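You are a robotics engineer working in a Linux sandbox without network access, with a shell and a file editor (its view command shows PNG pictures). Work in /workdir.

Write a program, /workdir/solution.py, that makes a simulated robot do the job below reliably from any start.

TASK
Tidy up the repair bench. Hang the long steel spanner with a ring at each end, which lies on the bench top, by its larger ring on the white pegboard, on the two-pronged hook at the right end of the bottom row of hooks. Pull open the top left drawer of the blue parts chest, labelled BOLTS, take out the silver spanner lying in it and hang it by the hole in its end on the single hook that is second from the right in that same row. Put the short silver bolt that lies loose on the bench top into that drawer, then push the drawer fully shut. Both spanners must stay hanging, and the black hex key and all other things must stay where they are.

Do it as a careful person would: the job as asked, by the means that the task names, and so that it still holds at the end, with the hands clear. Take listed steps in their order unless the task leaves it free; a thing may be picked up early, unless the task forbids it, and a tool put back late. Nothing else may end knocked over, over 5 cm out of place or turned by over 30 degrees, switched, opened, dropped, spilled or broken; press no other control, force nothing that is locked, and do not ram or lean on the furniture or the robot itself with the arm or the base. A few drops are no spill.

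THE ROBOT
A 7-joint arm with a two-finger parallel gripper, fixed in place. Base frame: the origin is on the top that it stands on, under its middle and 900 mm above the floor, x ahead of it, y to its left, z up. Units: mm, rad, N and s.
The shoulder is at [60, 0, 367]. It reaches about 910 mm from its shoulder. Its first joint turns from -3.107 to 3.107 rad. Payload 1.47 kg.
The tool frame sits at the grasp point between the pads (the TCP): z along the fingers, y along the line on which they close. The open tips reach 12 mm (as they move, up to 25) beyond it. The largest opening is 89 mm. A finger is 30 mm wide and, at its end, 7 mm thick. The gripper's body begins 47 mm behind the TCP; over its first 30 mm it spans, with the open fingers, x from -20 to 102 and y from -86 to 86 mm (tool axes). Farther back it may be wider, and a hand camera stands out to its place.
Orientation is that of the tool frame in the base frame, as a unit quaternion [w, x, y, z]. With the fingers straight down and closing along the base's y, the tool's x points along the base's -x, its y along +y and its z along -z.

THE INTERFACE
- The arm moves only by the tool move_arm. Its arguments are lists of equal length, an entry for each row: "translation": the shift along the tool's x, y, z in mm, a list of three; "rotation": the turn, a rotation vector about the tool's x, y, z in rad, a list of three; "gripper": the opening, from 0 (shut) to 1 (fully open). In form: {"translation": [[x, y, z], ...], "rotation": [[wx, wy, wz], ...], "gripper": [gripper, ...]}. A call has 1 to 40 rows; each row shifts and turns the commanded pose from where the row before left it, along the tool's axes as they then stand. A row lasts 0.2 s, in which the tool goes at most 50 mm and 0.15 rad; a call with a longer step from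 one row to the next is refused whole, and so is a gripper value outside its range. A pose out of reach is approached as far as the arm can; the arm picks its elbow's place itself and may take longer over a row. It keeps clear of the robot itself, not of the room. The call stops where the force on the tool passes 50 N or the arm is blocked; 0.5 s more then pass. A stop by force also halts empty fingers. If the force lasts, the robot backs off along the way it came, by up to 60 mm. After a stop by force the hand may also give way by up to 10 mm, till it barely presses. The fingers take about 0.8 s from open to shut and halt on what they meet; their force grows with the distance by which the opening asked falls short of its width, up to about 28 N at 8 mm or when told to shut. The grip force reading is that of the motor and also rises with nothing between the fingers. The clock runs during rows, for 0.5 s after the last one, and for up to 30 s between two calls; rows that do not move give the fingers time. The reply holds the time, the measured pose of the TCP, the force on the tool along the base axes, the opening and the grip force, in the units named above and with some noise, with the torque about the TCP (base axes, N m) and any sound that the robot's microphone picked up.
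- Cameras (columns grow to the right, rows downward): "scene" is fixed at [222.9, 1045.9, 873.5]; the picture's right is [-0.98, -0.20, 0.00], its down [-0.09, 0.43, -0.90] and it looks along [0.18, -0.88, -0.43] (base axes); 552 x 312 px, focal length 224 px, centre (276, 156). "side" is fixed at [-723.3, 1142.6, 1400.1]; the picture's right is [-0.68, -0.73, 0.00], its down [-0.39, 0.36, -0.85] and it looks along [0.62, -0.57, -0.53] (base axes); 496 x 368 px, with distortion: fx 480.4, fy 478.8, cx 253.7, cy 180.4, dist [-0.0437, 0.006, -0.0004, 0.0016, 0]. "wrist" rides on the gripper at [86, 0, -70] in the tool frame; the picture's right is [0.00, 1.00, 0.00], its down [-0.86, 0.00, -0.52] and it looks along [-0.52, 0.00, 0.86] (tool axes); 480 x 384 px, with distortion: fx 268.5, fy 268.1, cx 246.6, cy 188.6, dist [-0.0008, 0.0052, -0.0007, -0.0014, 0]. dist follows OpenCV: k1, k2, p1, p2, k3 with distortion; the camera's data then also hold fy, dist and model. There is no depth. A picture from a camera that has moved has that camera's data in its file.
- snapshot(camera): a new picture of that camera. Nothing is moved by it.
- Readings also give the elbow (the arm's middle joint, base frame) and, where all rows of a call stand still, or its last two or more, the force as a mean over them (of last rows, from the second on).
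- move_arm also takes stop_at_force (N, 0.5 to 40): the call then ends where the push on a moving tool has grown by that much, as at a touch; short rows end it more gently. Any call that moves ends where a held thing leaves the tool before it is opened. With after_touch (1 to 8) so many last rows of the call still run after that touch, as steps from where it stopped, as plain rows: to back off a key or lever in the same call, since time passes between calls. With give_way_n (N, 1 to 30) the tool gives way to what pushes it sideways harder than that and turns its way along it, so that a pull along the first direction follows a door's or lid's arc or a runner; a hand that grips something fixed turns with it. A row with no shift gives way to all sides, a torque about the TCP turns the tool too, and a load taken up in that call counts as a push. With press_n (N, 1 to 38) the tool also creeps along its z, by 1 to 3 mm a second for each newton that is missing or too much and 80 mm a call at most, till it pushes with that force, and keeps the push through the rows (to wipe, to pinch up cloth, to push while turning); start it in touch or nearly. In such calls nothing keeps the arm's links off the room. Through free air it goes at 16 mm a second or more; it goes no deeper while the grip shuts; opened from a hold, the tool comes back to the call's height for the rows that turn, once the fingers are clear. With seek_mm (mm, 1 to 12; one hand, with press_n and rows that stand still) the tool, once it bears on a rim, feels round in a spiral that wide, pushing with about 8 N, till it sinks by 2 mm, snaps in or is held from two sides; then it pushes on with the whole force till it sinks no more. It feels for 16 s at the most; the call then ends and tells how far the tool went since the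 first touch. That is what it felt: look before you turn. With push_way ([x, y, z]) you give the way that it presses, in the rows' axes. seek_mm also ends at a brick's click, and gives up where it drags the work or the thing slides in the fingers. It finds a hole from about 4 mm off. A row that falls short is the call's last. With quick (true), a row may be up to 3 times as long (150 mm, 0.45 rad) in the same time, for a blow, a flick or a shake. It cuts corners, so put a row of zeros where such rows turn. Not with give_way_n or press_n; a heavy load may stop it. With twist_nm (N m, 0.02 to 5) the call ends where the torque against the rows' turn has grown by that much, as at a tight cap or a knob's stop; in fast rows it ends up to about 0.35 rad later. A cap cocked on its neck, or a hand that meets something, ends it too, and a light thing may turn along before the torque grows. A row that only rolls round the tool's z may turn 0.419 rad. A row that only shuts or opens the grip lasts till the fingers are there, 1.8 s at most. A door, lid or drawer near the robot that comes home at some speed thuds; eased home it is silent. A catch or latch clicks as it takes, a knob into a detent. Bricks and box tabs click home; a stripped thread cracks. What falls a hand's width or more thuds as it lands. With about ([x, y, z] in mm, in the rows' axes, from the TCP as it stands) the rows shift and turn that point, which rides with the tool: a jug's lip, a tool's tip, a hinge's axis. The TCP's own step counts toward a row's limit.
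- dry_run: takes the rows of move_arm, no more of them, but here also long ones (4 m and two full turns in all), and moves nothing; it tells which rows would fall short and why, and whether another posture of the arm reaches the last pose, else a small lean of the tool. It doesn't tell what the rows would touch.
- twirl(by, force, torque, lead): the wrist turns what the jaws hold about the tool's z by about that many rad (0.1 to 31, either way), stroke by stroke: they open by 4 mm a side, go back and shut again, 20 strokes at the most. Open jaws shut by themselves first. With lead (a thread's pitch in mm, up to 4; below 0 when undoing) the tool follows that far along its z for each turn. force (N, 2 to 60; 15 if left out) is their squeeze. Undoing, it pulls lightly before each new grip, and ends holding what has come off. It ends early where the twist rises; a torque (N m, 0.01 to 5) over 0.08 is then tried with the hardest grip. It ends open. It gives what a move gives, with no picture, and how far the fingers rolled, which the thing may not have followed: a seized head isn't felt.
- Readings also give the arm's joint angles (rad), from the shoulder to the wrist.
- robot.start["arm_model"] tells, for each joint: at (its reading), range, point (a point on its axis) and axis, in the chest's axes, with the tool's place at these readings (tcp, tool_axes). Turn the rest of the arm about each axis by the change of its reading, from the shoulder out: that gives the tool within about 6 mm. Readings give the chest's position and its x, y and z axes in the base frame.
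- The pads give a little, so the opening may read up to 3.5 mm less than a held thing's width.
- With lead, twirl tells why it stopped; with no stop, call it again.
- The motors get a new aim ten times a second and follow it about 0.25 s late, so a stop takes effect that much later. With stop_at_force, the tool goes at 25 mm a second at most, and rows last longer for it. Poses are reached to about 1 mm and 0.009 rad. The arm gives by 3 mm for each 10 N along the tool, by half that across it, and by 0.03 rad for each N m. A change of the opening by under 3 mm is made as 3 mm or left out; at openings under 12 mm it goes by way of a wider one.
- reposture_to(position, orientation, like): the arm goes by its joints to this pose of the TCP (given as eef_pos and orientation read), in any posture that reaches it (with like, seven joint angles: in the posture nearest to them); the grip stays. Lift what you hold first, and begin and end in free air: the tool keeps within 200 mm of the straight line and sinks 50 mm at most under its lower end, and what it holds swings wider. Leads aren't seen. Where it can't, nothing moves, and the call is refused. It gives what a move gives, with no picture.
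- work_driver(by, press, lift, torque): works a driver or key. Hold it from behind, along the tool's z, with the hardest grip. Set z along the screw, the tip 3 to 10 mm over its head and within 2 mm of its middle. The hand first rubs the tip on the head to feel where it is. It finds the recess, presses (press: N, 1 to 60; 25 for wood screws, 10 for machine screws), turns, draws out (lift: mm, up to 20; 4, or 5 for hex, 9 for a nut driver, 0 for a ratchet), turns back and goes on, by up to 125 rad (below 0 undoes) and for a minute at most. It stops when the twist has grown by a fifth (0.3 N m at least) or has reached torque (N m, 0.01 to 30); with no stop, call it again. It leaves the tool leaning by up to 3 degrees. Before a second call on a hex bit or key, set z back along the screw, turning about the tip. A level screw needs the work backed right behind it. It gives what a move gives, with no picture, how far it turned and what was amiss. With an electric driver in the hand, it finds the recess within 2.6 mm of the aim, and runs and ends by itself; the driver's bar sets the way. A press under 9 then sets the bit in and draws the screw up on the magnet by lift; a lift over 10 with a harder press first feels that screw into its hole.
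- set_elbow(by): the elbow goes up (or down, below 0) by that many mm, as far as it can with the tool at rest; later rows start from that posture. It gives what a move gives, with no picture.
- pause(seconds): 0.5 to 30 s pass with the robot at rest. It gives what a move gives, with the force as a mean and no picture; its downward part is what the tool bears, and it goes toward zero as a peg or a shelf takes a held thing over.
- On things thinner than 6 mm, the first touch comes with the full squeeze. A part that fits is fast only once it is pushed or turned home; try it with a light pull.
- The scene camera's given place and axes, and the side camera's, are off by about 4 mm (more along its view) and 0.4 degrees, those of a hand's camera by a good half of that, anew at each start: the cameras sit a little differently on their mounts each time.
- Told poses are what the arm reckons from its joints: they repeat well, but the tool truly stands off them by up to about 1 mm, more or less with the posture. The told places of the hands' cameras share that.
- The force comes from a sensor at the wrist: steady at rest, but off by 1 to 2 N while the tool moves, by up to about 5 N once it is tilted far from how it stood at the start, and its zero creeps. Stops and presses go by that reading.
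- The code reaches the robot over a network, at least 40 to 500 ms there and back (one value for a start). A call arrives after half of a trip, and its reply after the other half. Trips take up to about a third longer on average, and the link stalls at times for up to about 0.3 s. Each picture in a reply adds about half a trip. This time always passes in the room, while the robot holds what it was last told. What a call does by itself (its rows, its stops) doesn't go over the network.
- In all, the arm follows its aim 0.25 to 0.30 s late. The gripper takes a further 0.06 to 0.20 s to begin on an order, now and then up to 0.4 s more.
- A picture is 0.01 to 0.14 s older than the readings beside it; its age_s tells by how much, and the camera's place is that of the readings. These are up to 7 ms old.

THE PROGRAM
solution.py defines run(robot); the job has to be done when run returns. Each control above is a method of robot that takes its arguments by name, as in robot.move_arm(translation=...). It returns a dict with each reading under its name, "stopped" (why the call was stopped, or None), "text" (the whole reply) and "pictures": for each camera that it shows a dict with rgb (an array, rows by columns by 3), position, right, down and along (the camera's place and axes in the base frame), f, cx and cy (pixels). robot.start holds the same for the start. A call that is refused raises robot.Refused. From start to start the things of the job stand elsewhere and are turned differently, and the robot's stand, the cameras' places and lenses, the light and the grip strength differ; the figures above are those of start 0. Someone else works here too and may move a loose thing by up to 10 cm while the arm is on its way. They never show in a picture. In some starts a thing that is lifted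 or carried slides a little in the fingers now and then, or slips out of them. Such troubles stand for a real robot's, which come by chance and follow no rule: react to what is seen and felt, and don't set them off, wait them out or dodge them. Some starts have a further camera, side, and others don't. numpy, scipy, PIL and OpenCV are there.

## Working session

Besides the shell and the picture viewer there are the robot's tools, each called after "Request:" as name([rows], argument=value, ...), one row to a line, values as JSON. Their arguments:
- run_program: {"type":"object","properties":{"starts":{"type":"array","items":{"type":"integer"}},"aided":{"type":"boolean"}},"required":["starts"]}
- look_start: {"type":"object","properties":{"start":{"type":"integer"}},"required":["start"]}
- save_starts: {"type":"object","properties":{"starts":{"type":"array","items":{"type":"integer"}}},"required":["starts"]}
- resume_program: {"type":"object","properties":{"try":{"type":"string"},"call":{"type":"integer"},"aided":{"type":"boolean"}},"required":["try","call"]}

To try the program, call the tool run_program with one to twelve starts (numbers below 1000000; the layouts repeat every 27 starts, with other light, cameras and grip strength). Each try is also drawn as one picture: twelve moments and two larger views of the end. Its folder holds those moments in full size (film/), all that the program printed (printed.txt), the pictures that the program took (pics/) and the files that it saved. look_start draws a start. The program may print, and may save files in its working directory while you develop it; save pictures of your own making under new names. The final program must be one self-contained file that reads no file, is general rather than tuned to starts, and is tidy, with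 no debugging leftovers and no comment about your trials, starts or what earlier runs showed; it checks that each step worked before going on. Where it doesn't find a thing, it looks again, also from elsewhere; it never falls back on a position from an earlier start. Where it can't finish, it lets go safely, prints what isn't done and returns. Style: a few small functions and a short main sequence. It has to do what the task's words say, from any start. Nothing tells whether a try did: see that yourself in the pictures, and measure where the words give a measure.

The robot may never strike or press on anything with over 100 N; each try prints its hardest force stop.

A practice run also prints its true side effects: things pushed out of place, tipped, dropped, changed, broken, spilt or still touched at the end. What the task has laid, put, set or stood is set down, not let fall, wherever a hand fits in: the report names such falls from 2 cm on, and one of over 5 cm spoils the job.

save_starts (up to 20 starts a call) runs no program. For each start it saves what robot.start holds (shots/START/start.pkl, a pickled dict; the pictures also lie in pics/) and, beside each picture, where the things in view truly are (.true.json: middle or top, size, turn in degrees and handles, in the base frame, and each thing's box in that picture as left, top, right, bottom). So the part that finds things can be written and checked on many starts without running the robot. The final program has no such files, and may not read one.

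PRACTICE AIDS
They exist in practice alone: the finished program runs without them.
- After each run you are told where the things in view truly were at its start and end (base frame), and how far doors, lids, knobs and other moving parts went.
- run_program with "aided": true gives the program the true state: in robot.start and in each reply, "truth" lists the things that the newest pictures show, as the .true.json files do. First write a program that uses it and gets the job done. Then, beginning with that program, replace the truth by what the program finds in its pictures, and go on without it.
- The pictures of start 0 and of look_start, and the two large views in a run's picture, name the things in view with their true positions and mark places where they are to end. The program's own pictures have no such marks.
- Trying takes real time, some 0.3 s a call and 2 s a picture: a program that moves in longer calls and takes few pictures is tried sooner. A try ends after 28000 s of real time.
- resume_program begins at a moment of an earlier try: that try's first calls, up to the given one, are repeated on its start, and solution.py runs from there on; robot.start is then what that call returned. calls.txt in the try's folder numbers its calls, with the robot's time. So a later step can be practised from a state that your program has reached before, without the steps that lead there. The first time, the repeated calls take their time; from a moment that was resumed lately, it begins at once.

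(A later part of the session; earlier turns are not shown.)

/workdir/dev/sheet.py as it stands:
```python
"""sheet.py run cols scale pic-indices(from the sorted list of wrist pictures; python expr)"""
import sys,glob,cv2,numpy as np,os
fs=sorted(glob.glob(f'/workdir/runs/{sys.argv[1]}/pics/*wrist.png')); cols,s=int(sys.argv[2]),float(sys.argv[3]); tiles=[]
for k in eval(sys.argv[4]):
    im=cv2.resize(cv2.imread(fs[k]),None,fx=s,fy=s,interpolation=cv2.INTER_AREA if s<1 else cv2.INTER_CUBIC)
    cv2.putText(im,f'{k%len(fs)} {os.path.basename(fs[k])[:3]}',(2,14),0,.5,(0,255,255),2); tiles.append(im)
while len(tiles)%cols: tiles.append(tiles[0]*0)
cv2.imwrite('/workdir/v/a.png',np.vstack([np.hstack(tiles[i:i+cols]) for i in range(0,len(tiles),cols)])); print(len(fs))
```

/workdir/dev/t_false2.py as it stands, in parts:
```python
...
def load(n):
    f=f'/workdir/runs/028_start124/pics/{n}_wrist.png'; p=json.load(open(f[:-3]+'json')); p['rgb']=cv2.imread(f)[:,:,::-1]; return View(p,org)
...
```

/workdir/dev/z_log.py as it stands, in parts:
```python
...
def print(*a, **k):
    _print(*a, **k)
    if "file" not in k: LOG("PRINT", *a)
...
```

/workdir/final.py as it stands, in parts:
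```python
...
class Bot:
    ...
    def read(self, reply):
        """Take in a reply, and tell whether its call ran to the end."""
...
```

View /workdir/v/a.png

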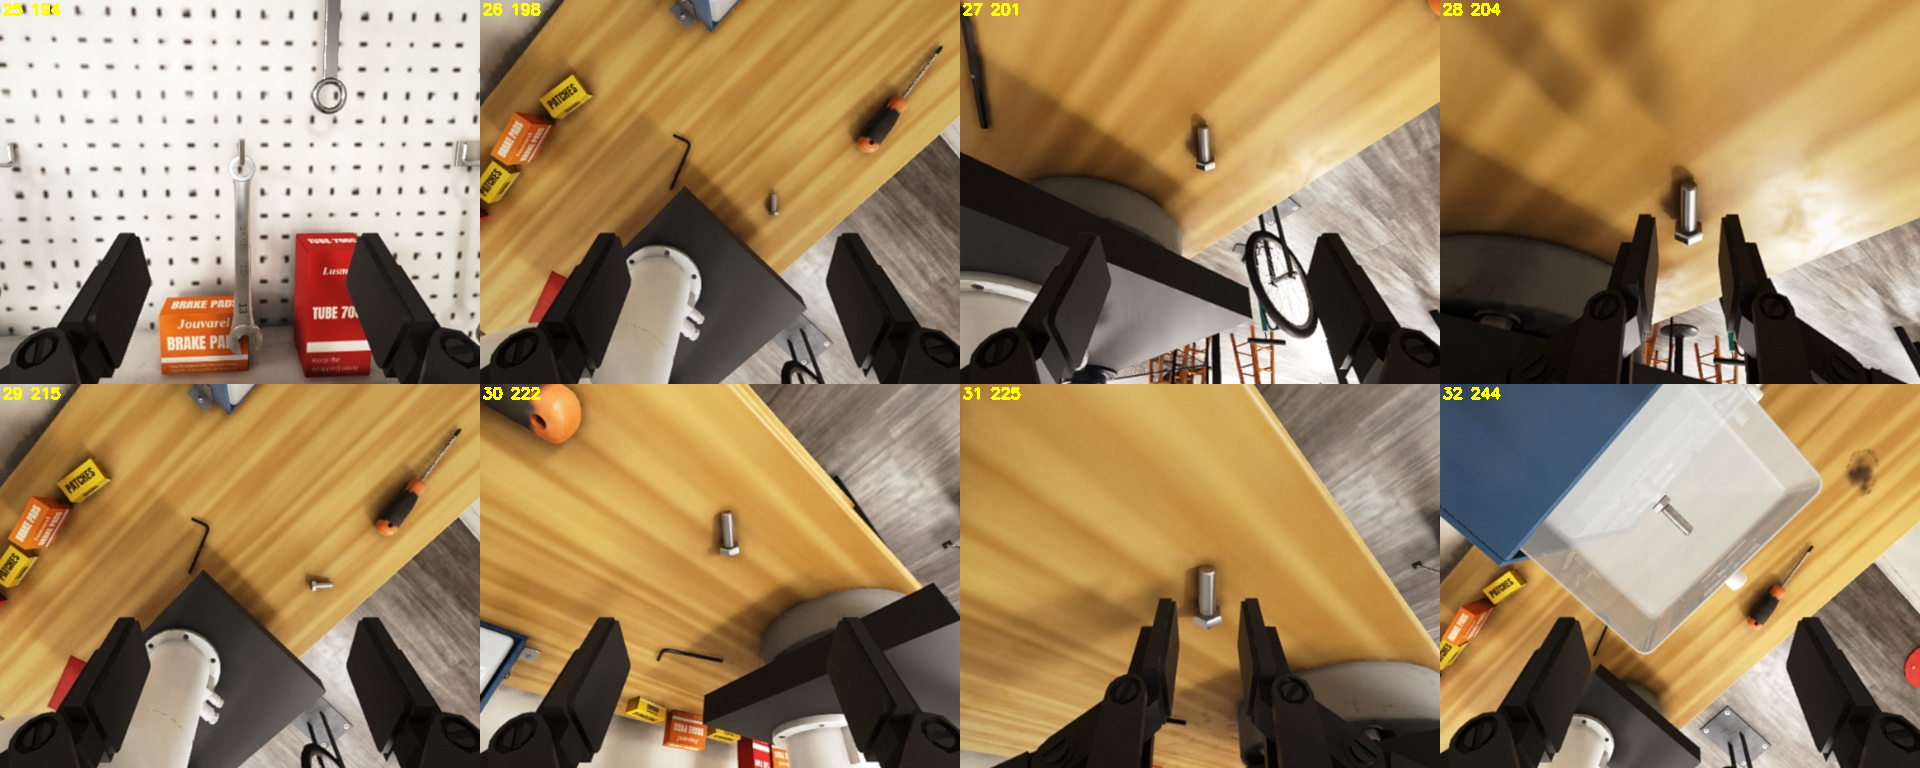

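Request:
run_program(starts=[138,139,140,141,142,143,144,145,146])

```text
start 138: the program ran to its end; ended at 499 s after 171 calls; force stops 0; side effects: none; picture: runs/038_start138/film.png
truly, at the start (base frame, mm): 19 mm ring spanner middle [450.0, -29.0, 3.0], turned 180.0 degrees; bottom right pegboard hook top [382.0, -371.0, 723.0], turned -180.0 degrees; bolts drawer middle [315.0, -310.0, 297.0], slid to 0.0 (shut 0.0, open 120.0); spanner middle [314.0, -285.0, 284.0], turned -180.0 degrees; bottom third pegboard hook top [636.0, -378.0, 723.0], turned -180.0 degrees; axle bolt middle [579.0, -10.0, 9.0], turned 108.0 degrees; bolts drawer top [315.0, -290.0, 278.0], turned -180.0 degrees
truly, at the end (base frame, mm): 19 mm ring spanner middle [371.0, -370.0, 633.0], turned 0.0 degrees; bottom right pegboard hook top [382.0, -371.0, 723.0], turned -180.0 degrees; bolts drawer middle [315.0, -310.0, 297.0], slid to 0.0 (shut 0.0, open 120.0); spanner middle [636.0, -359.0, 641.0], turned 88.0 degrees; bottom third pegboard hook top [636.0, -378.0, 723.0], turned -180.0 degrees; axle bolt middle [314.0, -291.0, 289.0], turned 89.0 degrees; caps drawer middle [315.0, -310.0, 207.0], slid to 0.0 (shut 0.0, open 120.0); nuts drawer middle [120.0, -310.0, 297.0], slid to 0.0 (shut 0.0, open 120.0); links drawer middle [120.0, -310.0, 207.0], slid to 0.0 (shut 0.0, open 120.0); spokes drawer middle [315.0, -310.0, 117.0], slid to 0.0 (shut 0.0, open 120.0); pads drawer middle [120.0, -310.0, 117.0], slid to 0.0 (shut 0.0, open 120.0); stem spacer middle [315.0, -280.0, 16.0], turned -72.0 degrees; spacers drawer middle [315.0, -310.0, 28.0], slid to 0.0 (shut 0.0, open 120.0); stem spacer middle [365.0, -280.0, 16.0], turned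 -105.0 degrees; stem spacer middle [265.0, -280.0, 16.0], turned -75.0 degrees; inner tube box middle [550.0, -379.0, 588.0], turned -180.0 degrees
truly, parts that move: bolts drawer slides from 0 (shut) to 120 (open) mm: 0 at the start, 0 to 120 on the way, 0 at the end; caps drawer slides from 0 (shut) to 120 (open) mm: 0 at the start, 0 to 0 on the way, 0 at the end; spokes drawer slides from 0 (shut) to 120 (open) mm: 0 at the start, 0 to 0 on the way, 0 at the end; spacers drawer slides from 0 (shut) to 120 (open) mm: 0 at the start, 0 to 0 on the way, 0 at the end; pads drawer slides from 0 (shut) to 120 (open) mm: 0 at the start, 0 to 0 on the way, 0 at the end; links drawer slides from 0 (shut) to 120 (open) mm: 0 at the start, 0 to 0 on the way, 0 at the end; bearings drawer slides from 0 (shut) to 120 (open) mm: 0 at the start, 0 to 0 on the way, 0 at the end; nuts drawer slides from 0 (shut) to 120 (open) mm: 0 at the start, 0 to 0 on the way, 0 at the end
The bench is tidy.

start 139: the program ran to its end; ended at 475 s after 170 calls; force stops 0; side effects: none; picture: runs/038_start139/film.png
truly, at the start (base frame, mm): 19 mm ring spanner middle [268.0, -156.0, 3.0], turned -45.0 degrees; bottom right pegboard hook top [558.0, 37.0, 723.0], turned -45.0 degrees; bolts drawer middle [562.0, -53.0, 297.0], slid to 0.0 (shut 0.0, open 120.0); bottom third pegboard hook top [383.0, 222.0, 723.0], turned -45.0 degrees; axle bolt middle [149.0, -173.0, 9.0], turned 177.0 degrees; brake pads box middle [360.0, 247.0, 558.0], turned -45.0 degrees; 13 mm ring spanner middle [563.0, 42.0, 854.0], turned -45.0 degrees; 15 mm ring spanner middle [437.0, 168.0, 848.0], turned -45.0 degrees; caps drawer middle [562.0, -53.0, 207.0], slid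 to 0.0 (shut 0.0, open 120.0); nuts drawer middle [700.0, -191.0, 297.0], slid to 0.0 (shut 0.0, open 120.0)
truly, at the end (base frame, mm): 19 mm ring spanner middle [550.0, 43.0, 633.0], turned 133.0 degrees; bottom right pegboard hook top [558.0, 37.0, 723.0], turned -45.0 degrees; bolts drawer middle [562.0, -53.0, 297.0], slid to 0.0 (shut 0.0, open 120.0); spanner middle [369.0, 207.0, 642.0], turned -122.0 degrees; bottom third pegboard hook top [383.0, 222.0, 723.0], turned -45.0 degrees; axle bolt middle [556.0, -59.0, 289.0], turned 135.0 degrees; caps drawer middle [562.0, -53.0, 207.0], slid to 0.0 (shut 0.0, open 120.0); nuts drawer middle [700.0, -191.0, 297.0], slid to 0.0 (shut 0.0, open 120.0); links drawer middle [700.0, -191.0, 207.0], slid to 0.0 (shut 0.0, open 120.0); spokes drawer middle [562.0, -53.0, 117.0], slid to 0.0 (shut 0.0, open 120.0); pads drawer middle [700.0, -191.0, 117.0], slid to 0.0 (shut 0.0, open 120.0); stem spacer middle [541.0, -74.0, 16.0], turned 63.0 degrees; spacers drawer middle [562.0, -53.0, 28.0], slid to 0.0 (shut 0.0, open 120.0); stem spacer middle [506.0, -39.0, 16.0], turned 30.0 degrees; stem spacer middle [576.0, -110.0, 16.0], turned 60.0 degrees; inner tube box middle [445.0, 162.0, 588.0], turned -45.0 degrees
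truly, parts that move: bolts drawer slides from 0 (shut) to 120 (open) mm: 0 at the start, 0 to 120 on the way, 0 at the end; caps drawer slides from 0 (shut) to 120 (open) mm: 0 at the start, 0 to 0 on the way, 0 at the end; nuts drawer slides from 0 (shut) to 120 (open) mm: 0 at the start, 0 to 0 on the way, 0 at the end; spokes drawer slides from 0 (shut) to 120 (open) mm: 0 at the start, 0 to 0 on the way, 0 at the end; spacers drawer slides from 0 (shut) to 120 (open) mm: 0 at the start, 0 to 0 on the way, 0 at the end; links drawer slides from 0 (shut) to 120 (open) mm: 0 at the start, 0 to 0 on the way, 0 at the end; pads drawer slides from 0 (shut) to 120 (open) mm: 0 at the start, 0 to 0 on the way, 0 at the end; bearings drawer slides from 0 (shut) to 120 (open) mm: 0 at the start, 0 to 0 on the way, 0 at the end
Trouble: a finger landed on something beside the bolt
Trouble: the bolt does not lie as it seemed to
The bench is tidy.

start 140: the program ran to its end; ended at 456 s after 178 calls; force stops 0; side effects: none; picture: runs/038_start140/film.png
truly, at the start (base frame, mm): 19 mm ring spanner middle [339.0, 298.0, 3.0], turned -135.0 degrees; bottom right pegboard hook top [532.0, 8.0, 723.0], turned -135.0 degrees; bolts drawer middle [442.0, 4.0, 297.0], slid to 0.0 (shut 0.0, open 120.0); bottom third pegboard hook top [717.0, 182.0, 723.0], turned -135.0 degrees; axle bolt middle [367.0, 472.0, 9.0], turned -53.0 degrees; nuts drawer middle [304.0, -134.0, 297.0], slid to 0.0 (shut 0.0, open 120.0); 13 mm ring spanner middle [537.0, 3.0, 854.0], turned -135.0 degrees; inner tube box middle [657.0, 121.0, 588.0], turned -135.0 degrees; links drawer middle [304.0, -134.0, 207.0], slid to 0.0 (shut 0.0, open 120.0); caps drawer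 middle [442.0, 4.0, 207.0], slid to 0.0 (shut 0.0, open 120.0); washers drawer middle [166.0, -272.0, 297.0], slid to 0.0 (shut 0.0, open 120.0)
truly, at the end (base frame, mm): 19 mm ring spanner middle [523.0, 3.0, 634.0], turned 45.0 degrees; bottom right pegboard hook top [532.0, 8.0, 723.0], turned -135.0 degrees; bolts drawer middle [442.0, 4.0, 297.0], slid to 0.0 (shut 0.0, open 120.0); spanner middle [701.0, 196.0, 642.0], turned 152.0 degrees; bottom third pegboard hook top [717.0, 182.0, 723.0], turned -135.0 degrees; axle bolt middle [421.0, 24.0, 289.0], turned -75.0 degrees; caps drawer middle [442.0, 4.0, 207.0], slid to 0.0 (shut 0.0, open 120.0); nuts drawer middle [304.0, -134.0, 297.0], slid to 0.0 (shut 0.0, open 120.0); links drawer middle [304.0, -134.0, 207.0], slid to 0.0 (shut 0.0, open 120.0); spokes drawer middle [442.0, 4.0, 117.0], slid to 0.0 (shut 0.0, open 120.0); pads drawer middle [304.0, -134.0, 117.0], slid to 0.0 (shut 0.0, open 120.0); stem spacer middle [421.0, 25.0, 16.0], turned -27.0 degrees; spacers drawer middle [442.0, 4.0, 28.0], slid to 0.0 (shut 0.0, open 120.0); stem spacer middle [385.0, -11.0, 16.0], turned -30.0 degrees; stem spacer middle [456.0, 60.0, 16.0], turned -60.0 degrees; inner tube box middle [657.0, 121.0, 588.0], turned -135.0 degrees
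truly, parts that move: bolts drawer slides from 0 (shut) to 120 (open) mm: 0 at the start, 0 to 120 on the way, 0 at the end; nuts drawer slides from 0 (shut) to 120 (open) mm: 0 at the start, 0 to 0 on the way, 0 at the end; links drawer slides from 0 (shut) to 120 (open) mm: 0 at the start, 0 to 0 on the way, 0 at the end; caps drawer slides from 0 (shut) to 120 (open) mm: 0 at the start, 0 to 0 on the way, 0 at the end; washers drawer slides from 0 (shut) to 120 (open) mm: 0 at the start, 0 to 0 on the way, 0 at the end; spokes drawer slides from 0 (shut) to 120 (open) mm: 0 at the start, 0 to 0 on the way, 0 at the end; spacers drawer slides from 0 (shut) to 120 (open) mm: 0 at the start, 0 to 0 on the way, 0 at the end; pads drawer slides from 0 (shut) to 120 (open) mm: 0 at the start, 0 to 0 on the way, 0 at the end
Trouble: the bolt does not show where it was
The bench is tidy.

start 141: the program ran to its end; ended at 454 s after 179 calls; force stops 0; side effects: none; picture: runs/038_start141/film.png
truly, at the start (base frame, mm): 19 mm ring spanner middle [339.0, 298.0, 3.0], turned -135.0 degrees; bottom right pegboard hook top [532.0, 8.0, 723.0], turned -135.0 degrees; bolts drawer middle [442.0, 4.0, 297.0], slid to 0.0 (shut 0.0, open 120.0); spanner middle [424.0, 21.0, 284.0], turned -135.0 degrees; bottom third pegboard hook top [717.0, 182.0, 723.0], turned -135.0 degrees; axle bolt middle [465.0, 481.0, 9.0], turned 36.0 degrees; bolts drawer top [428.0, 18.0, 278.0], turned -135.0 degrees; inner tube box middle [657.0, 121.0, 588.0], turned -135.0 degrees; 13 mm ring spanner middle [537.0, 3.0, 854.0], turned -135.0 degrees; nuts drawer middle [304.0, -134.0, 297.0], slid to 0.0 (shut 0.0, open 120.0); caps drawer middle [442.0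, 4.0, 207.0], slid to 0.0 (shut 0.0, open 120.0); 15 mm ring spanner middle [663.0, 129.0, 848.0], turned -135.0 degrees; brake pads box middle [742.0, 206.0, 558.0], turned -135.0 degrees; links drawer middle [304.0, -134.0, 207.0], slid to 0.0 (shut 0.0, open 120.0)
truly, at the end (base frame, mm): 19 mm ring spanner middle [523.0, 2.0, 634.0], turned 45.0 degrees; bottom right pegboard hook top [532.0, 8.0, 723.0], turned -135.0 degrees; bolts drawer middle [442.0, 4.0, 297.0], slid to 0.0 (shut 0.0, open 120.0); spanner middle [704.0, 196.0, 641.0], turned 131.0 degrees; bottom third pegboard hook top [717.0, 182.0, 723.0], turned -135.0 degrees; axle bolt middle [419.0, 26.0, 289.0], turned -16.0 degrees; bolts drawer top [428.0, 18.0, 278.0], turned -135.0 degrees; caps drawer middle [442.0, 4.0, 207.0], slid to 0.0 (shut 0.0, open 120.0); nuts drawer middle [304.0, -134.0, 297.0], slid to 0.0 (shut 0.0, open 120.0); links drawer middle [304.0, -134.0, 207.0], slid to 0.0 (shut 0.0, open 120.0); spokes drawer middle [442.0, 4.0, 117.0], slid to 0.0 (shut 0.0, open 120.0); pads drawer middle [304.0, -134.0, 117.0], slid to 0.0 (shut 0.0, open 120.0); stem spacer middle [421.0, 25.0, 16.0], turned -27.0 degrees; spacers drawer middle [442.0, 4.0, 28.0], slid to 0.0 (shut 0.0, open 120.0); stem spacer middle [456.0, 60.0, 16.0], turned -60.0 degrees; stem spacer middle [385.0, -11.0, 16.0], turned -30.0 degrees
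truly, parts that move: bolts drawer slides from 0 (shut) to 120 (open) mm: 0 at the start, 0 to 120 on the way, 0 at the end; nuts drawer slides from 0 (shut) to 120 (open) mm: 0 at the start, 0 to 0 on the way, 0 at the end; caps drawer slides from 0 (shut) to 120 (open) mm: 0 at the start, 0 to 0 on the way, 0 at the end; links drawer slides from 0 (shut) to 120 (open) mm: 0 at the start, 0 to 0 on the way, 0 at the end; spokes drawer slides from 0 (shut) to 120 (open) mm: 0 at the start, 0 to 0 on the way, 0 at the end; spacers drawer slides from 0 (shut) to 120 (open) mm: 0 at the start, 0 to 0 on the way, 0 at the end; pads drawer slides from 0 (shut) to 120 (open) mm: 0 at the start, 0 to 0 on the way, 0 at the end; bearings drawer slides from 0 (shut) to 120 (open) mm: 0 at the start, 0 to 0 on the way, 0 at the end
Trouble: the ring spanner does not show where it was
The bench is tidy.

start 142: the program ran to its end; ended at 422 s after 174 calls; force stops 0; side effects: none; picture: runs/038_start142/film.png
truly, at the start (base frame, mm): 19 mm ring spanner middle [339.0, 298.0, 3.0], turned -135.0 degrees; bottom right pegboard hook top [532.0, 8.0, 723.0], turned -135.0 degrees; bolts drawer middle [442.0, 4.0, 297.0], slid to 0.0 (shut 0.0, open 120.0); bottom third pegboard hook top [717.0, 182.0, 723.0], turned -135.0 degrees; axle bolt middle [347.0, 389.0, 9.0], turned -141.0 degrees; inner tube box middle [657.0, 121.0, 588.0], turned -135.0 degrees; 13 mm ring spanner middle [537.0, 3.0, 854.0], turned -135.0 degrees; nuts drawer middle [304.0, -134.0, 297.0], slid to 0.0 (shut 0.0, open 120.0); caps drawer middle [442.0, 4.0, 207.0], slid to 0.0 (shut 0.0, open 120.0); 15 mm ring spanner middle [663.0, 129.0, 848.0], turned -135.0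 degrees; brake pads box middle [742.0, 206.0, 558.0], turned -135.0 degrees; links drawer middle [304.0, -134.0, 207.0], slid to 0.0 (shut 0.0, open 120.0)
truly, at the end (base frame, mm): 19 mm ring spanner middle [525.0, 1.0, 634.0], turned 44.0 degrees; bottom right pegboard hook top [532.0, 8.0, 723.0], turned -135.0 degrees; bolts drawer middle [442.0, 4.0, 297.0], slid to 0.0 (shut 0.0, open 120.0); spanner middle [702.0, 197.0, 642.0], turned 130.0 degrees; bottom third pegboard hook top [717.0, 182.0, 723.0], turned -135.0 degrees; axle bolt middle [429.0, 16.0, 289.0], turned -76.0 degrees; caps drawer middle [442.0, 4.0, 207.0], slid to 0.0 (shut 0.0, open 120.0); nuts drawer middle [304.0, -134.0, 297.0], slid to 0.0 (shut 0.0, open 120.0); links drawer middle [304.0, -134.0, 207.0], slid to 0.0 (shut 0.0, open 120.0); spokes drawer middle [442.0, 4.0, 117.0], slid to 0.0 (shut 0.0, open 120.0); pads drawer middle [304.0, -134.0, 117.0], slid to 0.0 (shut 0.0, open 120.0); stem spacer middle [421.0, 25.0, 16.0], turned -27.0 degrees; spacers drawer middle [442.0, 4.0, 28.0], slid to 0.0 (shut 0.0, open 120.0); stem spacer middle [385.0, -11.0, 16.0], turned -30.0 degrees; stem spacer middle [456.0, 60.0, 16.0], turned -60.0 degrees; inner tube box middle [657.0, 121.0, 588.0], turned -135.0 degrees
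truly, parts that move: bolts drawer slides from 0 (shut) to 120 (open) mm: 0 at the start, 0 to 120 on the way, 0 at the end; nuts drawer slides from 0 (shut) to 120 (open) mm: 0 at the start, 0 to 0 on the way, 0 at the end; caps drawer slides from 0 (shut) to 120 (open) mm: 0 at the start, 0 to 0 on the way, 0 at the end; links drawer slides from 0 (shut) to 120 (open) mm: 0 at the start, 0 to 0 on the way, 0 at the end; spokes drawer slides from 0 (shut) to 120 (open) mm: 0 at the start, 0 to 0 on the way, 0 at the end; spacers drawer slides from 0 (shut) to 120 (open) mm: 0 at the start, 0 to 0 on the way, 0 at the end; pads drawer slides from 0 (shut) to 120 (open) mm: 0 at the start, 0 to 0 on the way, 0 at the end; bearings drawer slides from 0 (shut) to 120 (open) mm: 0 at the start, 0 to 0 on the way, 0 at the end
The bench is tidy.

start 143: the program ran to its end; ended at 641 s after 224 calls; force stops 0; side effects: none; picture: runs/038_start143/film.png
truly, at the start (base frame, mm): 19 mm ring spanner middle [339.0, 298.0, 3.0], turned -135.0 degrees; bottom right pegboard hook top [532.0, 8.0, 723.0], turned -135.0 degrees; bolts drawer middle [442.0, 4.0, 297.0], slid to 0.0 (shut 0.0, open 120.0); spanner middle [424.0, 21.0, 284.0], turned -135.0 degrees; bottom third pegboard hook top [717.0, 182.0, 723.0], turned -135.0 degrees; axle bolt middle [461.0, 374.0, 9.0], turned 124.0 degrees; inner tube box middle [657.0, 121.0, 588.0], turned -135.0 degrees; 13 mm ring spanner middle [537.0, 3.0, 854.0], turned -135.0 degrees; nuts drawer middle [304.0, -134.0, 297.0], slid to 0.0 (shut 0.0, open 120.0); caps drawer middle [442.0, 4.0, 207.0], slid to 0.0 (shut 0.0, open 120.0); 15 mm ring spanner middle [663.0, 129.0, 848.0], turned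 -135.0 degrees; brake pads box middle [742.0, 206.0, 558.0], turned -135.0 degrees; links drawer middle [304.0, -134.0, 207.0], slid to 0.0 (shut 0.0, open 120.0)
truly, at the end (base frame, mm): 19 mm ring spanner middle [523.0, 2.0, 634.0], turned 44.0 degrees; bottom right pegboard hook top [532.0, 8.0, 723.0], turned -135.0 degrees; bolts drawer middle [442.0, 4.0, 297.0], slid to -0.0 (shut 0.0, open 120.0); spanner middle [703.0, 197.0, 642.0], turned 127.0 degrees; bottom third pegboard hook top [717.0, 182.0, 723.0], turned -135.0 degrees; axle bolt middle [428.0, 18.0, 289.0], turned 165.0 degrees; caps drawer middle [442.0, 4.0, 207.0], slid to 0.0 (shut 0.0, open 120.0); nuts drawer middle [304.0, -134.0, 297.0], slid to 0.0 (shut 0.0, open 120.0); links drawer middle [304.0, -134.0, 207.0], slid to 0.0 (shut 0.0, open 120.0); spokes drawer middle [442.0, 4.0, 117.0], slid to 0.0 (shut 0.0, open 120.0); pads drawer middle [304.0, -134.0, 117.0], slid to 0.0 (shut 0.0, open 120.0); stem spacer middle [421.0, 25.0, 16.0], turned -27.0 degrees; spacers drawer middle [442.0, 4.0, 28.0], slid to 0.0 (shut 0.0, open 120.0); inner tube box middle [657.0, 121.0, 588.0], turned -135.0 degrees; stem spacer middle [456.0, 60.0, 16.0], turned -60.0 degrees; stem spacer middle [385.0, -11.0, 16.0], turned -30.0 degrees
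truly, parts that move: bolts drawer slides from 0 (shut) to 120 (open) mm: 0 at the start, 0 to 120 on the way, -0 at the end; nuts drawer slides from 0 (shut) to 120 (open) mm: 0 at the start, 0 to 0 on the way, 0 at the end; caps drawer slides from 0 (shut) to 120 (open) mm: 0 at the start, 0 to 0 on the way, 0 at the end; links drawer slides from 0 (shut) to 120 (open) mm: 0 at the start, 0 to 0 on the way, 0 at the end; spokes drawer slides from 0 (shut) to 120 (open) mm: 0 at the start, 0 to 0 on the way, 0 at the end; spacers drawer slides from 0 (shut) to 120 (open) mm: 0 at the start, 0 to 0 on the way, 0 at the end; pads drawer slides from 0 (shut) to 120 (open) mm: 0 at the start, 0 to 0 on the way, 0 at the end; bearings drawer slides from 0 (shut) to 120 (open) mm: 0 at the start, 0 to 0 on the way, 0 at the end
Trouble: the ring spanner slipped out of the fingers
Trouble: the ring spanner slipped out of the fingers
Trouble: the ring spanner slipped out of the fingers
The bench is tidy.

start 144: the program ran to its end; ended at 501 s after 178 calls; force stops 0; side effects: none; picture: runs/038_start144/film.png
truly, at the start (base frame, mm): 19 mm ring spanner middle [79.0, -300.0, 3.0], turned -90.0 degrees; bottom right pegboard hook top [421.0, -368.0, 723.0], turned -90.0 degrees; bolts drawer middle [360.0, -435.0, 297.0], slid to 0.0 (shut 0.0, open 120.0); spanner middle [384.0, -438.0, 284.0], turned -84.0 degrees; bottom third pegboard hook top [428.0, -114.0, 723.0], turned -90.0 degrees; axle bolt middle [230.0, -197.0, 9.0], turned -70.0 degrees; brake pads box middle [429.0, -80.0, 558.0], turned -90.0 degrees; patches box middle [429.0, 200.0, 541.0], turned -90.0 degrees; inner tube box middle [429.0, -200.0, 588.0], turned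 -90.0 degrees; 17 mm ring spanner middle [421.0, 190.0, 842.0], turned -90.0 degrees; 15 mm ring spanner middle [428.0, -191.0, 848.0], turned -90.0 degrees
truly, at the end (base frame, mm): 19 mm ring spanner middle [421.0, -358.0, 634.0], turned 87.0 degrees; bottom right pegboard hook top [421.0, -368.0, 723.0], turned -90.0 degrees; bolts drawer middle [360.0, -435.0, 297.0], slid to 0.0 (shut 0.0, open 120.0); spanner middle [406.0, -114.0, 642.0], turned 178.0 degrees; bottom third pegboard hook top [428.0, -114.0, 723.0], turned -90.0 degrees; axle bolt middle [341.0, -436.0, 289.0], turned -150.0 degrees; caps drawer middle [360.0, -435.0, 207.0], slid to 0.0 (shut 0.0, open 120.0); nuts drawer middle [360.0, -630.0, 297.0], slid to 0.0 (shut 0.0, open 120.0); links drawer middle [360.0, -630.0, 207.0], slid to 0.0 (shut 0.0, open 120.0); spokes drawer middle [360.0, -435.0, 117.0], slid to 0.0 (shut 0.0, open 120.0); pads drawer middle [360.0, -630.0, 117.0], slid to 0.0 (shut 0.0, open 120.0); stem spacer middle [330.0, -435.0, 16.0], turned 18.0 degrees; spacers drawer middle [360.0, -435.0, 28.0], slid to 0.0 (shut 0.0, open 120.0); stem spacer middle [330.0, -385.0, 16.0], turned -15.0 degrees; stem spacer middle [330.0, -485.0, 16.0], turned 15.0 degrees; inner tube box middle [429.0, -200.0, 588.0], turned -90.0 degrees
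truly, parts that move: bolts drawer slides from 0 (shut) to 120 (open) mm: 0 at the start, 0 to 120 on the way, 0 at the end; caps drawer slides from 0 (shut) to 120 (open) mm: 0 at the start, 0 to 0 on the way, 0 at the end; spokes drawer slides from 0 (shut) to 120 (open) mm: 0 at the start, 0 to 0 on the way, 0 at the end; nuts drawer slides from 0 (shut) to 120 (open) mm: 0 at the start, 0 to 0 on the way, 0 at the end; spacers drawer slides from 0 (shut) to 120 (open) mm: 0 at the start, 0 to 0 on the way, 0 at the end; links drawer slides from 0 (shut) to 120 (open) mm: 0 at the start, 0 to 0 on the way, 0 at the end; pads drawer slides from 0 (shut) to 120 (open) mm: 0 at the start, 0 to 0 on the way, 0 at the end; bearings drawer slides from 0 (shut) to 120 (open) mm: 0 at the start, 0 to 0 on the way, 0 at the end
The bench is tidy.

start 145: the program ran to its end; ended at 761 s after 272 calls; force stops 0; side effects: none; picture: runs/038_start145/film.png
truly, at the start (base frame, mm): 19 mm ring spanner middle [450.0, -29.0, 3.0], turned 180.0 degrees; bottom right pegboard hook top [382.0, -371.0, 723.0], turned -180.0 degrees; bolts drawer middle [315.0, -310.0, 297.0], slid to 0.0 (shut 0.0, open 120.0); spanner middle [314.0, -285.0, 284.0], turned -180.0 degrees; bottom third pegboard hook top [636.0, -378.0, 723.0], turned -180.0 degrees; axle bolt middle [658.0, -40.0, 9.0], turned 15.0 degrees; bolts drawer top [315.0, -290.0, 278.0], turned -180.0 degrees
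truly, at the end (base frame, mm): 19 mm ring spanner middle [370.0, -368.0, 634.0], turned -1.0 degrees; bottom right pegboard hook top [382.0, -371.0, 723.0], turned -180.0 degrees; bolts drawer middle [315.0, -310.0, 297.0], slid to 0.0 (shut 0.0, open 120.0); spanner middle [634.0, -357.0, 642.0], turned 110.0 degrees; bottom third pegboard hook top [636.0, -378.0, 723.0], turned -180.0 degrees; axle bolt middle [316.0, -281.0, 289.0], turned -60.0 degrees; caps drawer middle [315.0, -310.0, 207.0], slid to 0.0 (shut 0.0, open 120.0); nuts drawer middle [120.0, -310.0, 297.0], slid to 0.0 (shut 0.0, open 120.0); links drawer middle [120.0, -310.0, 207.0], slid to 0.0 (shut 0.0, open 120.0); spokes drawer middle [315.0, -310.0, 117.0], slid to 0.0 (shut 0.0, open 120.0); pads drawer middle [120.0, -310.0, 117.0], slid to 0.0 (shut 0.0, open 120.0); stem spacer middle [315.0, -280.0, 16.0], turned -72.0 degrees; spacers drawer middle [315.0, -310.0, 28.0], slid to 0.0 (shut 0.0, open 120.0); stem spacer middle [365.0, -280.0, 16.0], turned -105.0 degrees; stem spacer middle [265.0, -280.0, 16.0], turned -75.0 degrees; inner tube box middle [550.0, -379.0, 588.0], turned -180.0 degrees
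truly, parts that move: bolts drawer slides from 0 (shut) to 120 (open) mm: 0 at the start, 0 to 120 on the way, 0 at the end; caps drawer slides from 0 (shut) to 120 (open) mm: 0 at the start, 0 to 0 on the way, 0 at the end; spokes drawer slides from 0 (shut) to 120 (open) mm: 0 at the start, 0 to 0 on the way, 0 at the end; spacers drawer slides from 0 (shut) to 120 (open) mm: 0 at the start, 0 to 0 on the way, 0 at the end; pads drawer slides from 0 (shut) to 120 (open) mm: 0 at the start, 0 to 0 on the way, 0 at the end; links drawer slides from 0 (shut) to 120 (open) mm: 0 at the start, 0 to 0 on the way, 0 at the end; bearings drawer slides from 0 (shut) to 120 (open) mm: 0 at the start, 0 to 0 on the way, 0 at the end; nuts drawer slides from 0 (shut) to 120 (open) mm: 0 at the start, 0 to 0 on the way, 0 at the end
Trouble: the ring spanner slipped out of the fingers
Trouble: the silver spanner slipped out of the fingers
Trouble: the silver spanner slipped out of the fingers
Trouble: the silver spanner slipped out of the fingers
The bench is tidy.

start 146: the program ran to its end; ended at 6447 s after 2346 calls; force stops 0; side effects: loose bolt tipped; picture: runs/038_start146/film.png
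truly, at the start (base frame, mm): 19 mm ring spanner middle [79.0, -300.0, 3.0], turned -90.0 degrees; bottom right pegboard hook top [421.0, -368.0, 723.0], turned -90.0 degrees; bolts drawer middle [360.0, -435.0, 297.0], slid to 0.0 (shut 0.0, open 120.0); bottom third pegboard hook top [428.0, -114.0, 723.0], turned -90.0 degrees; axle bolt middle [6.0, -216.0, 9.0], turned 71.0 degrees; brake pads box middle [429.0, -80.0, 558.0], turned -90.0 degrees; 10 mm ring spanner middle [428.0, 114.0, 662.0], turned -90.0 degrees; patches box middle [429.0, 200.0, 541.0], turned -90.0 degrees; inner tube box middle [429.0, -200.0, 588.0], turned -90.0 degrees; 17 mm ring spanner middle [421.0, 190.0, 842.0], turned -90.0 degrees; 15 mm ring spanner middle [428.0, -191.0, 848.0], turned -90.0 degrees
truly, at the end (base frame, mm): 19 mm ring spanner middle [422.0, -359.0, 633.0], turned 92.0 degrees; bottom right pegboard hook top [421.0, -368.0, 723.0], turned -90.0 degrees; bolts drawer middle [360.0, -435.0, 297.0], slid to 0.1 (shut 0.0, open 120.0); bottom third pegboard hook top [428.0, -114.0, 723.0], turned -90.0 degrees; axle bolt middle [-32.0, -368.0, 20.0], turned 72.0 degrees; caps drawer middle [360.0, -435.0, 207.0], slid to 0.0 (shut 0.0, open 120.0); nuts drawer middle [360.0, -630.0, 297.0], slid to 0.0 (shut 0.0, open 120.0); inner tube box middle [429.0, -200.0, 588.0], turned -90.0 degrees; spokes drawer middle [360.0, -435.0, 117.0], slid to 0.0 (shut 0.0, open 120.0); links drawer middle [360.0, -630.0, 207.0], slid to 0.0 (shut 0.0, open 120.0); pads drawer middle [360.0, -630.0, 117.0], slid to 0.0 (shut 0.0, open 120.0); spacers drawer middle [360.0, -435.0, 28.0], slid to 0.0 (shut 0.0, open 120.0)
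truly, parts that move: bolts drawer slides from 0 (shut) to 120 (open) mm: 0 at the start, 0 to 120 on the way, 0.1 at the end; caps drawer slides from 0 (shut) to 120 (open) mm: 0 at the start, 0 to 0 on the way, 0 at the end; spokes drawer slides from 0 (shut) to 120 (open) mm: 0 at the start, 0 to 0 on the way, 0 at the end; nuts drawer slides from 0 (shut) to 120 (open) mm: 0 at the start, 0 to 0 on the way, 0 at the end; spacers drawer slides from 0 (shut) to 120 (open) mm: 0 at the start, 0 to 0 on the way, 0 at the end; links drawer slides from 0 (shut) to 120 (open) mm: 0 at the start, 0 to 0 on the way, 0 at the end; pads drawer slides from 0 (shut) to 120 (open) mm: 0 at the start, 0 to 0 on the way, 0 at the end; bearings drawer slides from 0 (shut) to 120 (open) mm: 0 at the start, 0 to 0 on the way, 0 at the end
Trouble: the bolt slipped out of the fingers
Trouble: the bolt slipped out of the fingers
Trouble: the arm found no way
Trouble: the arm found no way
Trouble: the arm found no way
Trouble: the bolt does not lie as it seemed to
Trouble: the bolt was not found
Trouble: the arm found no way
Trouble: the arm found no way
Trouble: the arm found no way
Trouble: the bolt was not found
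Trouble: the arm found no way
Trouble: the arm found no way
Trouble: the arm found no way
Trouble: the drawer had to be shut to get at the bolt
Trouble: the arm found no way
Trouble: the arm found no way
Trouble: the arm found no way
Trouble: the arm found no way
Trouble: the bolt was not found
Trouble: the arm found no way
Trouble: the arm found no way
Trouble: the bolt does not lie as it seemed to
Trouble: the bolt was not found
Trouble: the arm found no way
Trouble: the arm found no way
Trouble: the bolt was not found
Trouble: the arm found no way
Trouble: the arm found no way
Trouble: the arm found no way
Trouble: the bolt was not found
Trouble: the arm found no way
Trouble: the arm found no way
Trouble: the bolt was not found
Trouble: the arm found no way
Trouble: the arm found no way
Trouble: the bolt was not found
Trouble: the arm found no way
Trouble: the arm found no way
Trouble: the hand felt nothing where it should
Trouble: the arm found no way
Trouble: the bolt was not found
Trouble: the arm found no way
Trouble: the arm found no way
Trouble: the bolt was not found
Trouble: the arm found no way
Trouble: the arm found no way
Trouble: the arm found no way
Trouble: the bolt does not lie as it seemed to
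Trouble: the bolt was not found
Trouble: the arm found no way
Trouble: the arm found no way
Trouble: the bolt was not found
Trouble: the arm found no way
Trouble: the arm found no way
Trouble: the arm found no way
Trouble: the bolt was not found
Trouble: the arm found no way
Trouble: the arm found no way
Trouble: the bolt was not found
Trouble: the arm found no way
Trouble: the arm found no way
Trouble: the arm found no way
Trouble: the arm found no way
Trouble: the drawer had to be shut to get at the bolt
Not done: put the bolt into the drawer; shut the drawer
```

```bash
cd /workdir && cmp final.py solution.py; ls runs/038_start146/pics | grep -c wrist.png; python dev/sheet.py 038_start146 6 0.65 'range(18,48)'
```

```text
635
635
```

View /workdir/v/a.png

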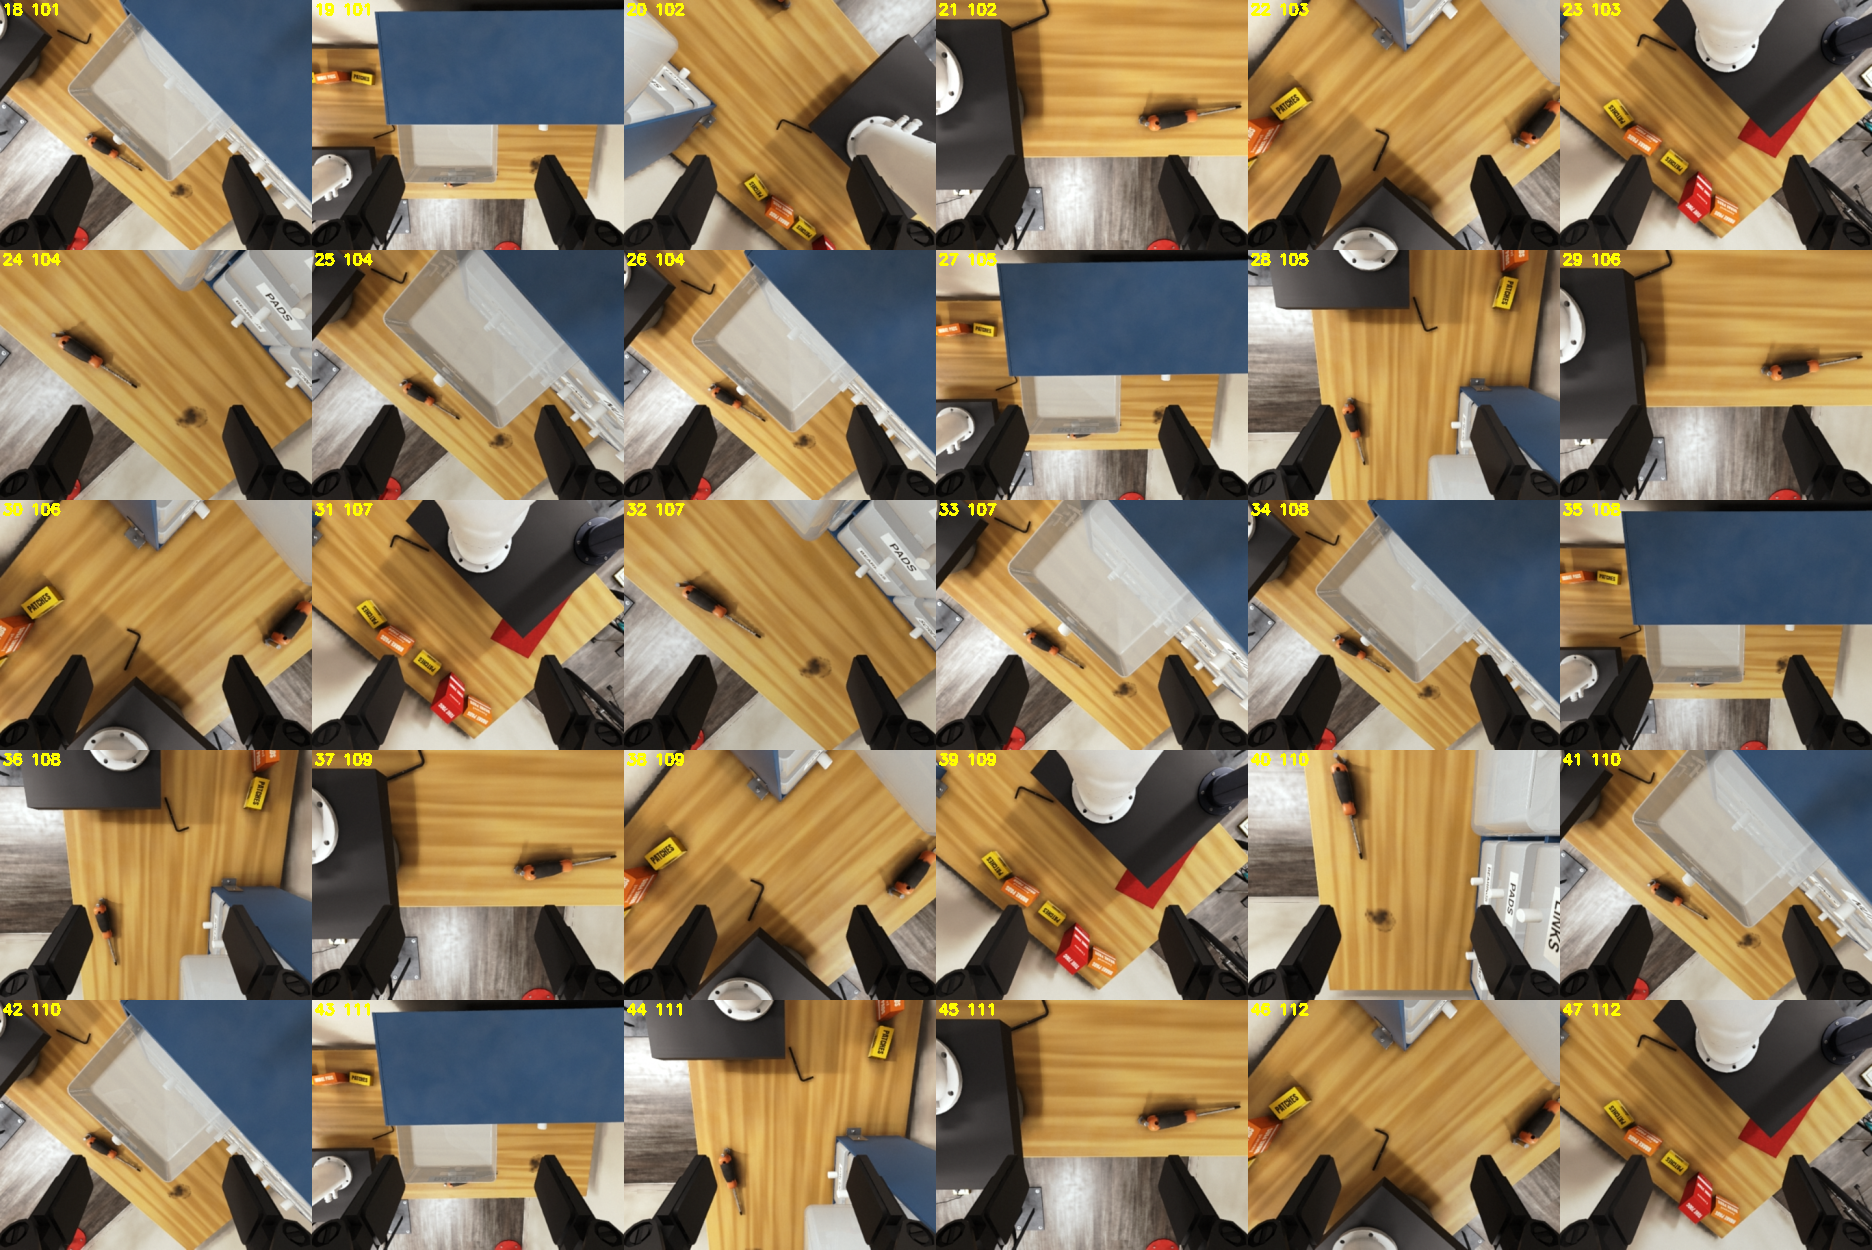

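```bash
cd /workdir && sed -i "s#fs=sorted(glob.glob(f'/workdir/runs/{sys.argv\[1\]}/pics/\*wrist.png'))#fs=sorted(glob.glob(f'/workdir/runs/{sys.argv[1]}/pics/*wrist.png'),key=lambda f:int(os.path.basename(f).split('_')[0]))#" dev/sheet.py && python dev/sheet.py 038_start146 5 0.8 'range(19,34)'; sed -n 105,200p runs/038_start146/calls.txt | awk '{printf "%s:%s:%s ", $1,$2,substr($4,1,4)}'
```

```text
635
105:330.6:move 106:332.3:move 107:335.7:move 108:350.3:repo 109:352.5:repo 110:354.4:repo 111:356.2:repo 112:358.5:repo 113:363.1:move 114:363.6:snap 115:366.7:move 116:367.2:snap 117:373.0:move 118:373.6:snap 119:378.8:move 120:380.4:move 121:384.1:move 122:392.5:move 123:394.8:move 124:396.5:move 125:400.2:move 126:401.9:move 127:402.4:snap 128:407.4:move 129:410.7:move 130:411.3:snap 131:419.0:repo 132:421.1:repo 133:421.7:snap 134:424.2:move 135:429.4:move 136:429.9:snap 137:432.8:move 138:436.0:move 139:437.6:move 140:439.5:move 141:445.9:move 142:447.4:move 143:450.8:repo 144:453.1:move 145:455.2:move 146:455.7:snap 147:463.3:move 148:465.4:repo 149:466.0:snap 150:468.2:move 151:473.3:move 152:473.8:snap 153:476.8:move 154:480.0:move 155:481.5:move 156:483.7:move 157:490.3:move 158:493.1:move 159:496.6:move 160:499.6:repo 161:502.8:move 162:504.8:move 163:505.3:snap 164:509.7:repo 165:512.1:repo 166:514.2:repo 167:516.3:repo 168:516.9:snap 169:521.6:move 170:523.5:repo 171:524.0:snap 172:535.6:repo 173:537.8:repo 174:540.0:repo 175:542.4:repo 176:543.0:snap 177:550.2:repo 178:553.4:move 179:557.6:move 180:559.9:move 181:560.5:snap 182:565.0:move 183:567.5:move 184:568.1:snap 185:572.4:move 186:572.9:snap 187:578.5:move 188:579.1:snap 189:584.1:move 190:586.4:repo 191:586.9:snap 192:592.3:repo 193:594.6:repo 194:596.4:repo 195:597.1:snap 196:601.8:repo 197:603.6:repo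 198:604.1:snap 199:609.6:repo 200:612.0:repo 
```

View /workdir/v/a.png

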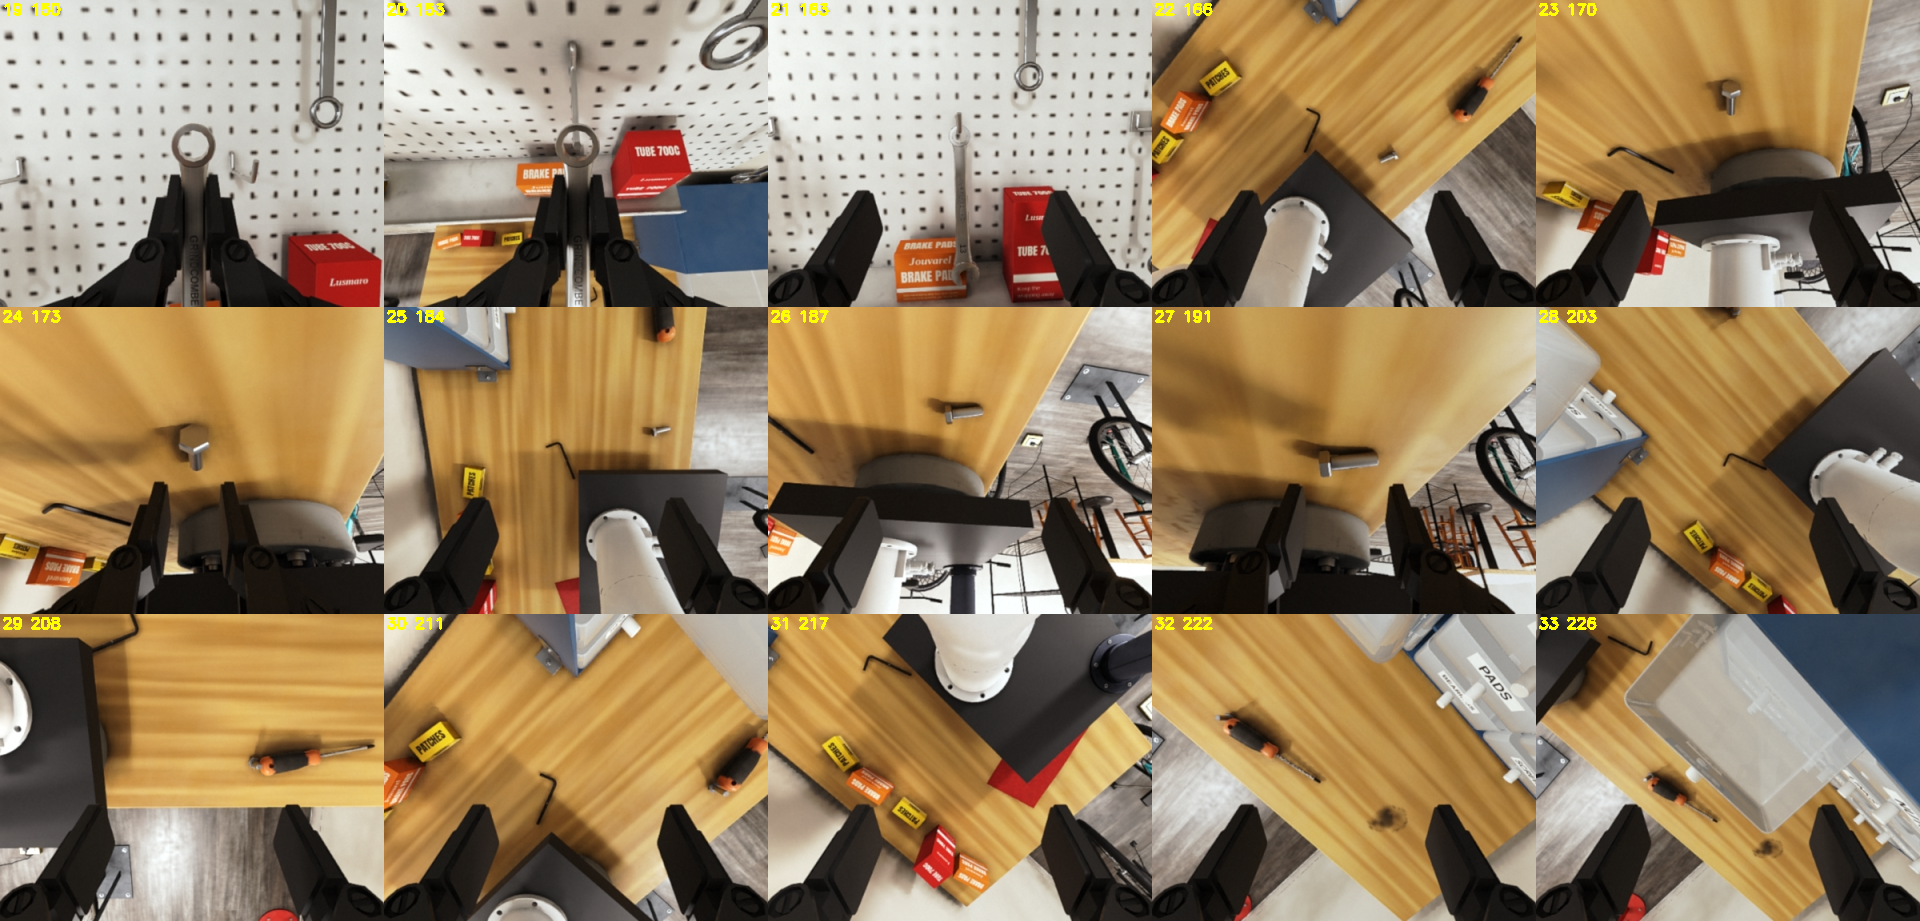

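```bash
cd /workdir && cat > dev/boltlean.py <<'E'
"""Lean of the hand at each close look at the bolt on the bench, and the slips of the run."""
import glob,json,os,numpy as np
rows=[]
for run in sorted(glob.glob('/workdir/runs/0[1-3]*')):
    b=os.path.basename(run)
    if int(b[:3])<19 or not os.path.exists(run+'/printed.txt'): continue
    txt=open(run+'/printed.txt').read()
    fs=sorted(glob.glob(run+'/pics/*wrist.json'),key=lambda f:int(os.path.basename(f).split('_')[0]))
    P=[json.load(open(f)) for f in fs]
    if len(P)<15: continue
    hi=[k for k,p in enumerate(P) if p['position'][2]>650 and abs(p['along'][2])<0.6]
    if not hi: continue
    leans=[]
    for p in P[hi[-1]:]:
        a,d,r=map(np.array,(p['along'],p['down'],p['right']))
        z=0.855*a-0.519*d; x=-0.519*a-0.855*d; tcp=np.array(p['position'])-86*x+70*z
        if tcp[2]<80: leans.append(round(np.degrees(np.arcsin(x[2]))))
    print(b,int(b.split('start')[1])%27,leans[:4],'bolt',txt.count('bolt slipped'),'spanners',txt.count('spanner slipped'))
E
python dev/boltlean.py | awk '{print}' | column -c 200
```

```text
bash: column: command not found
```

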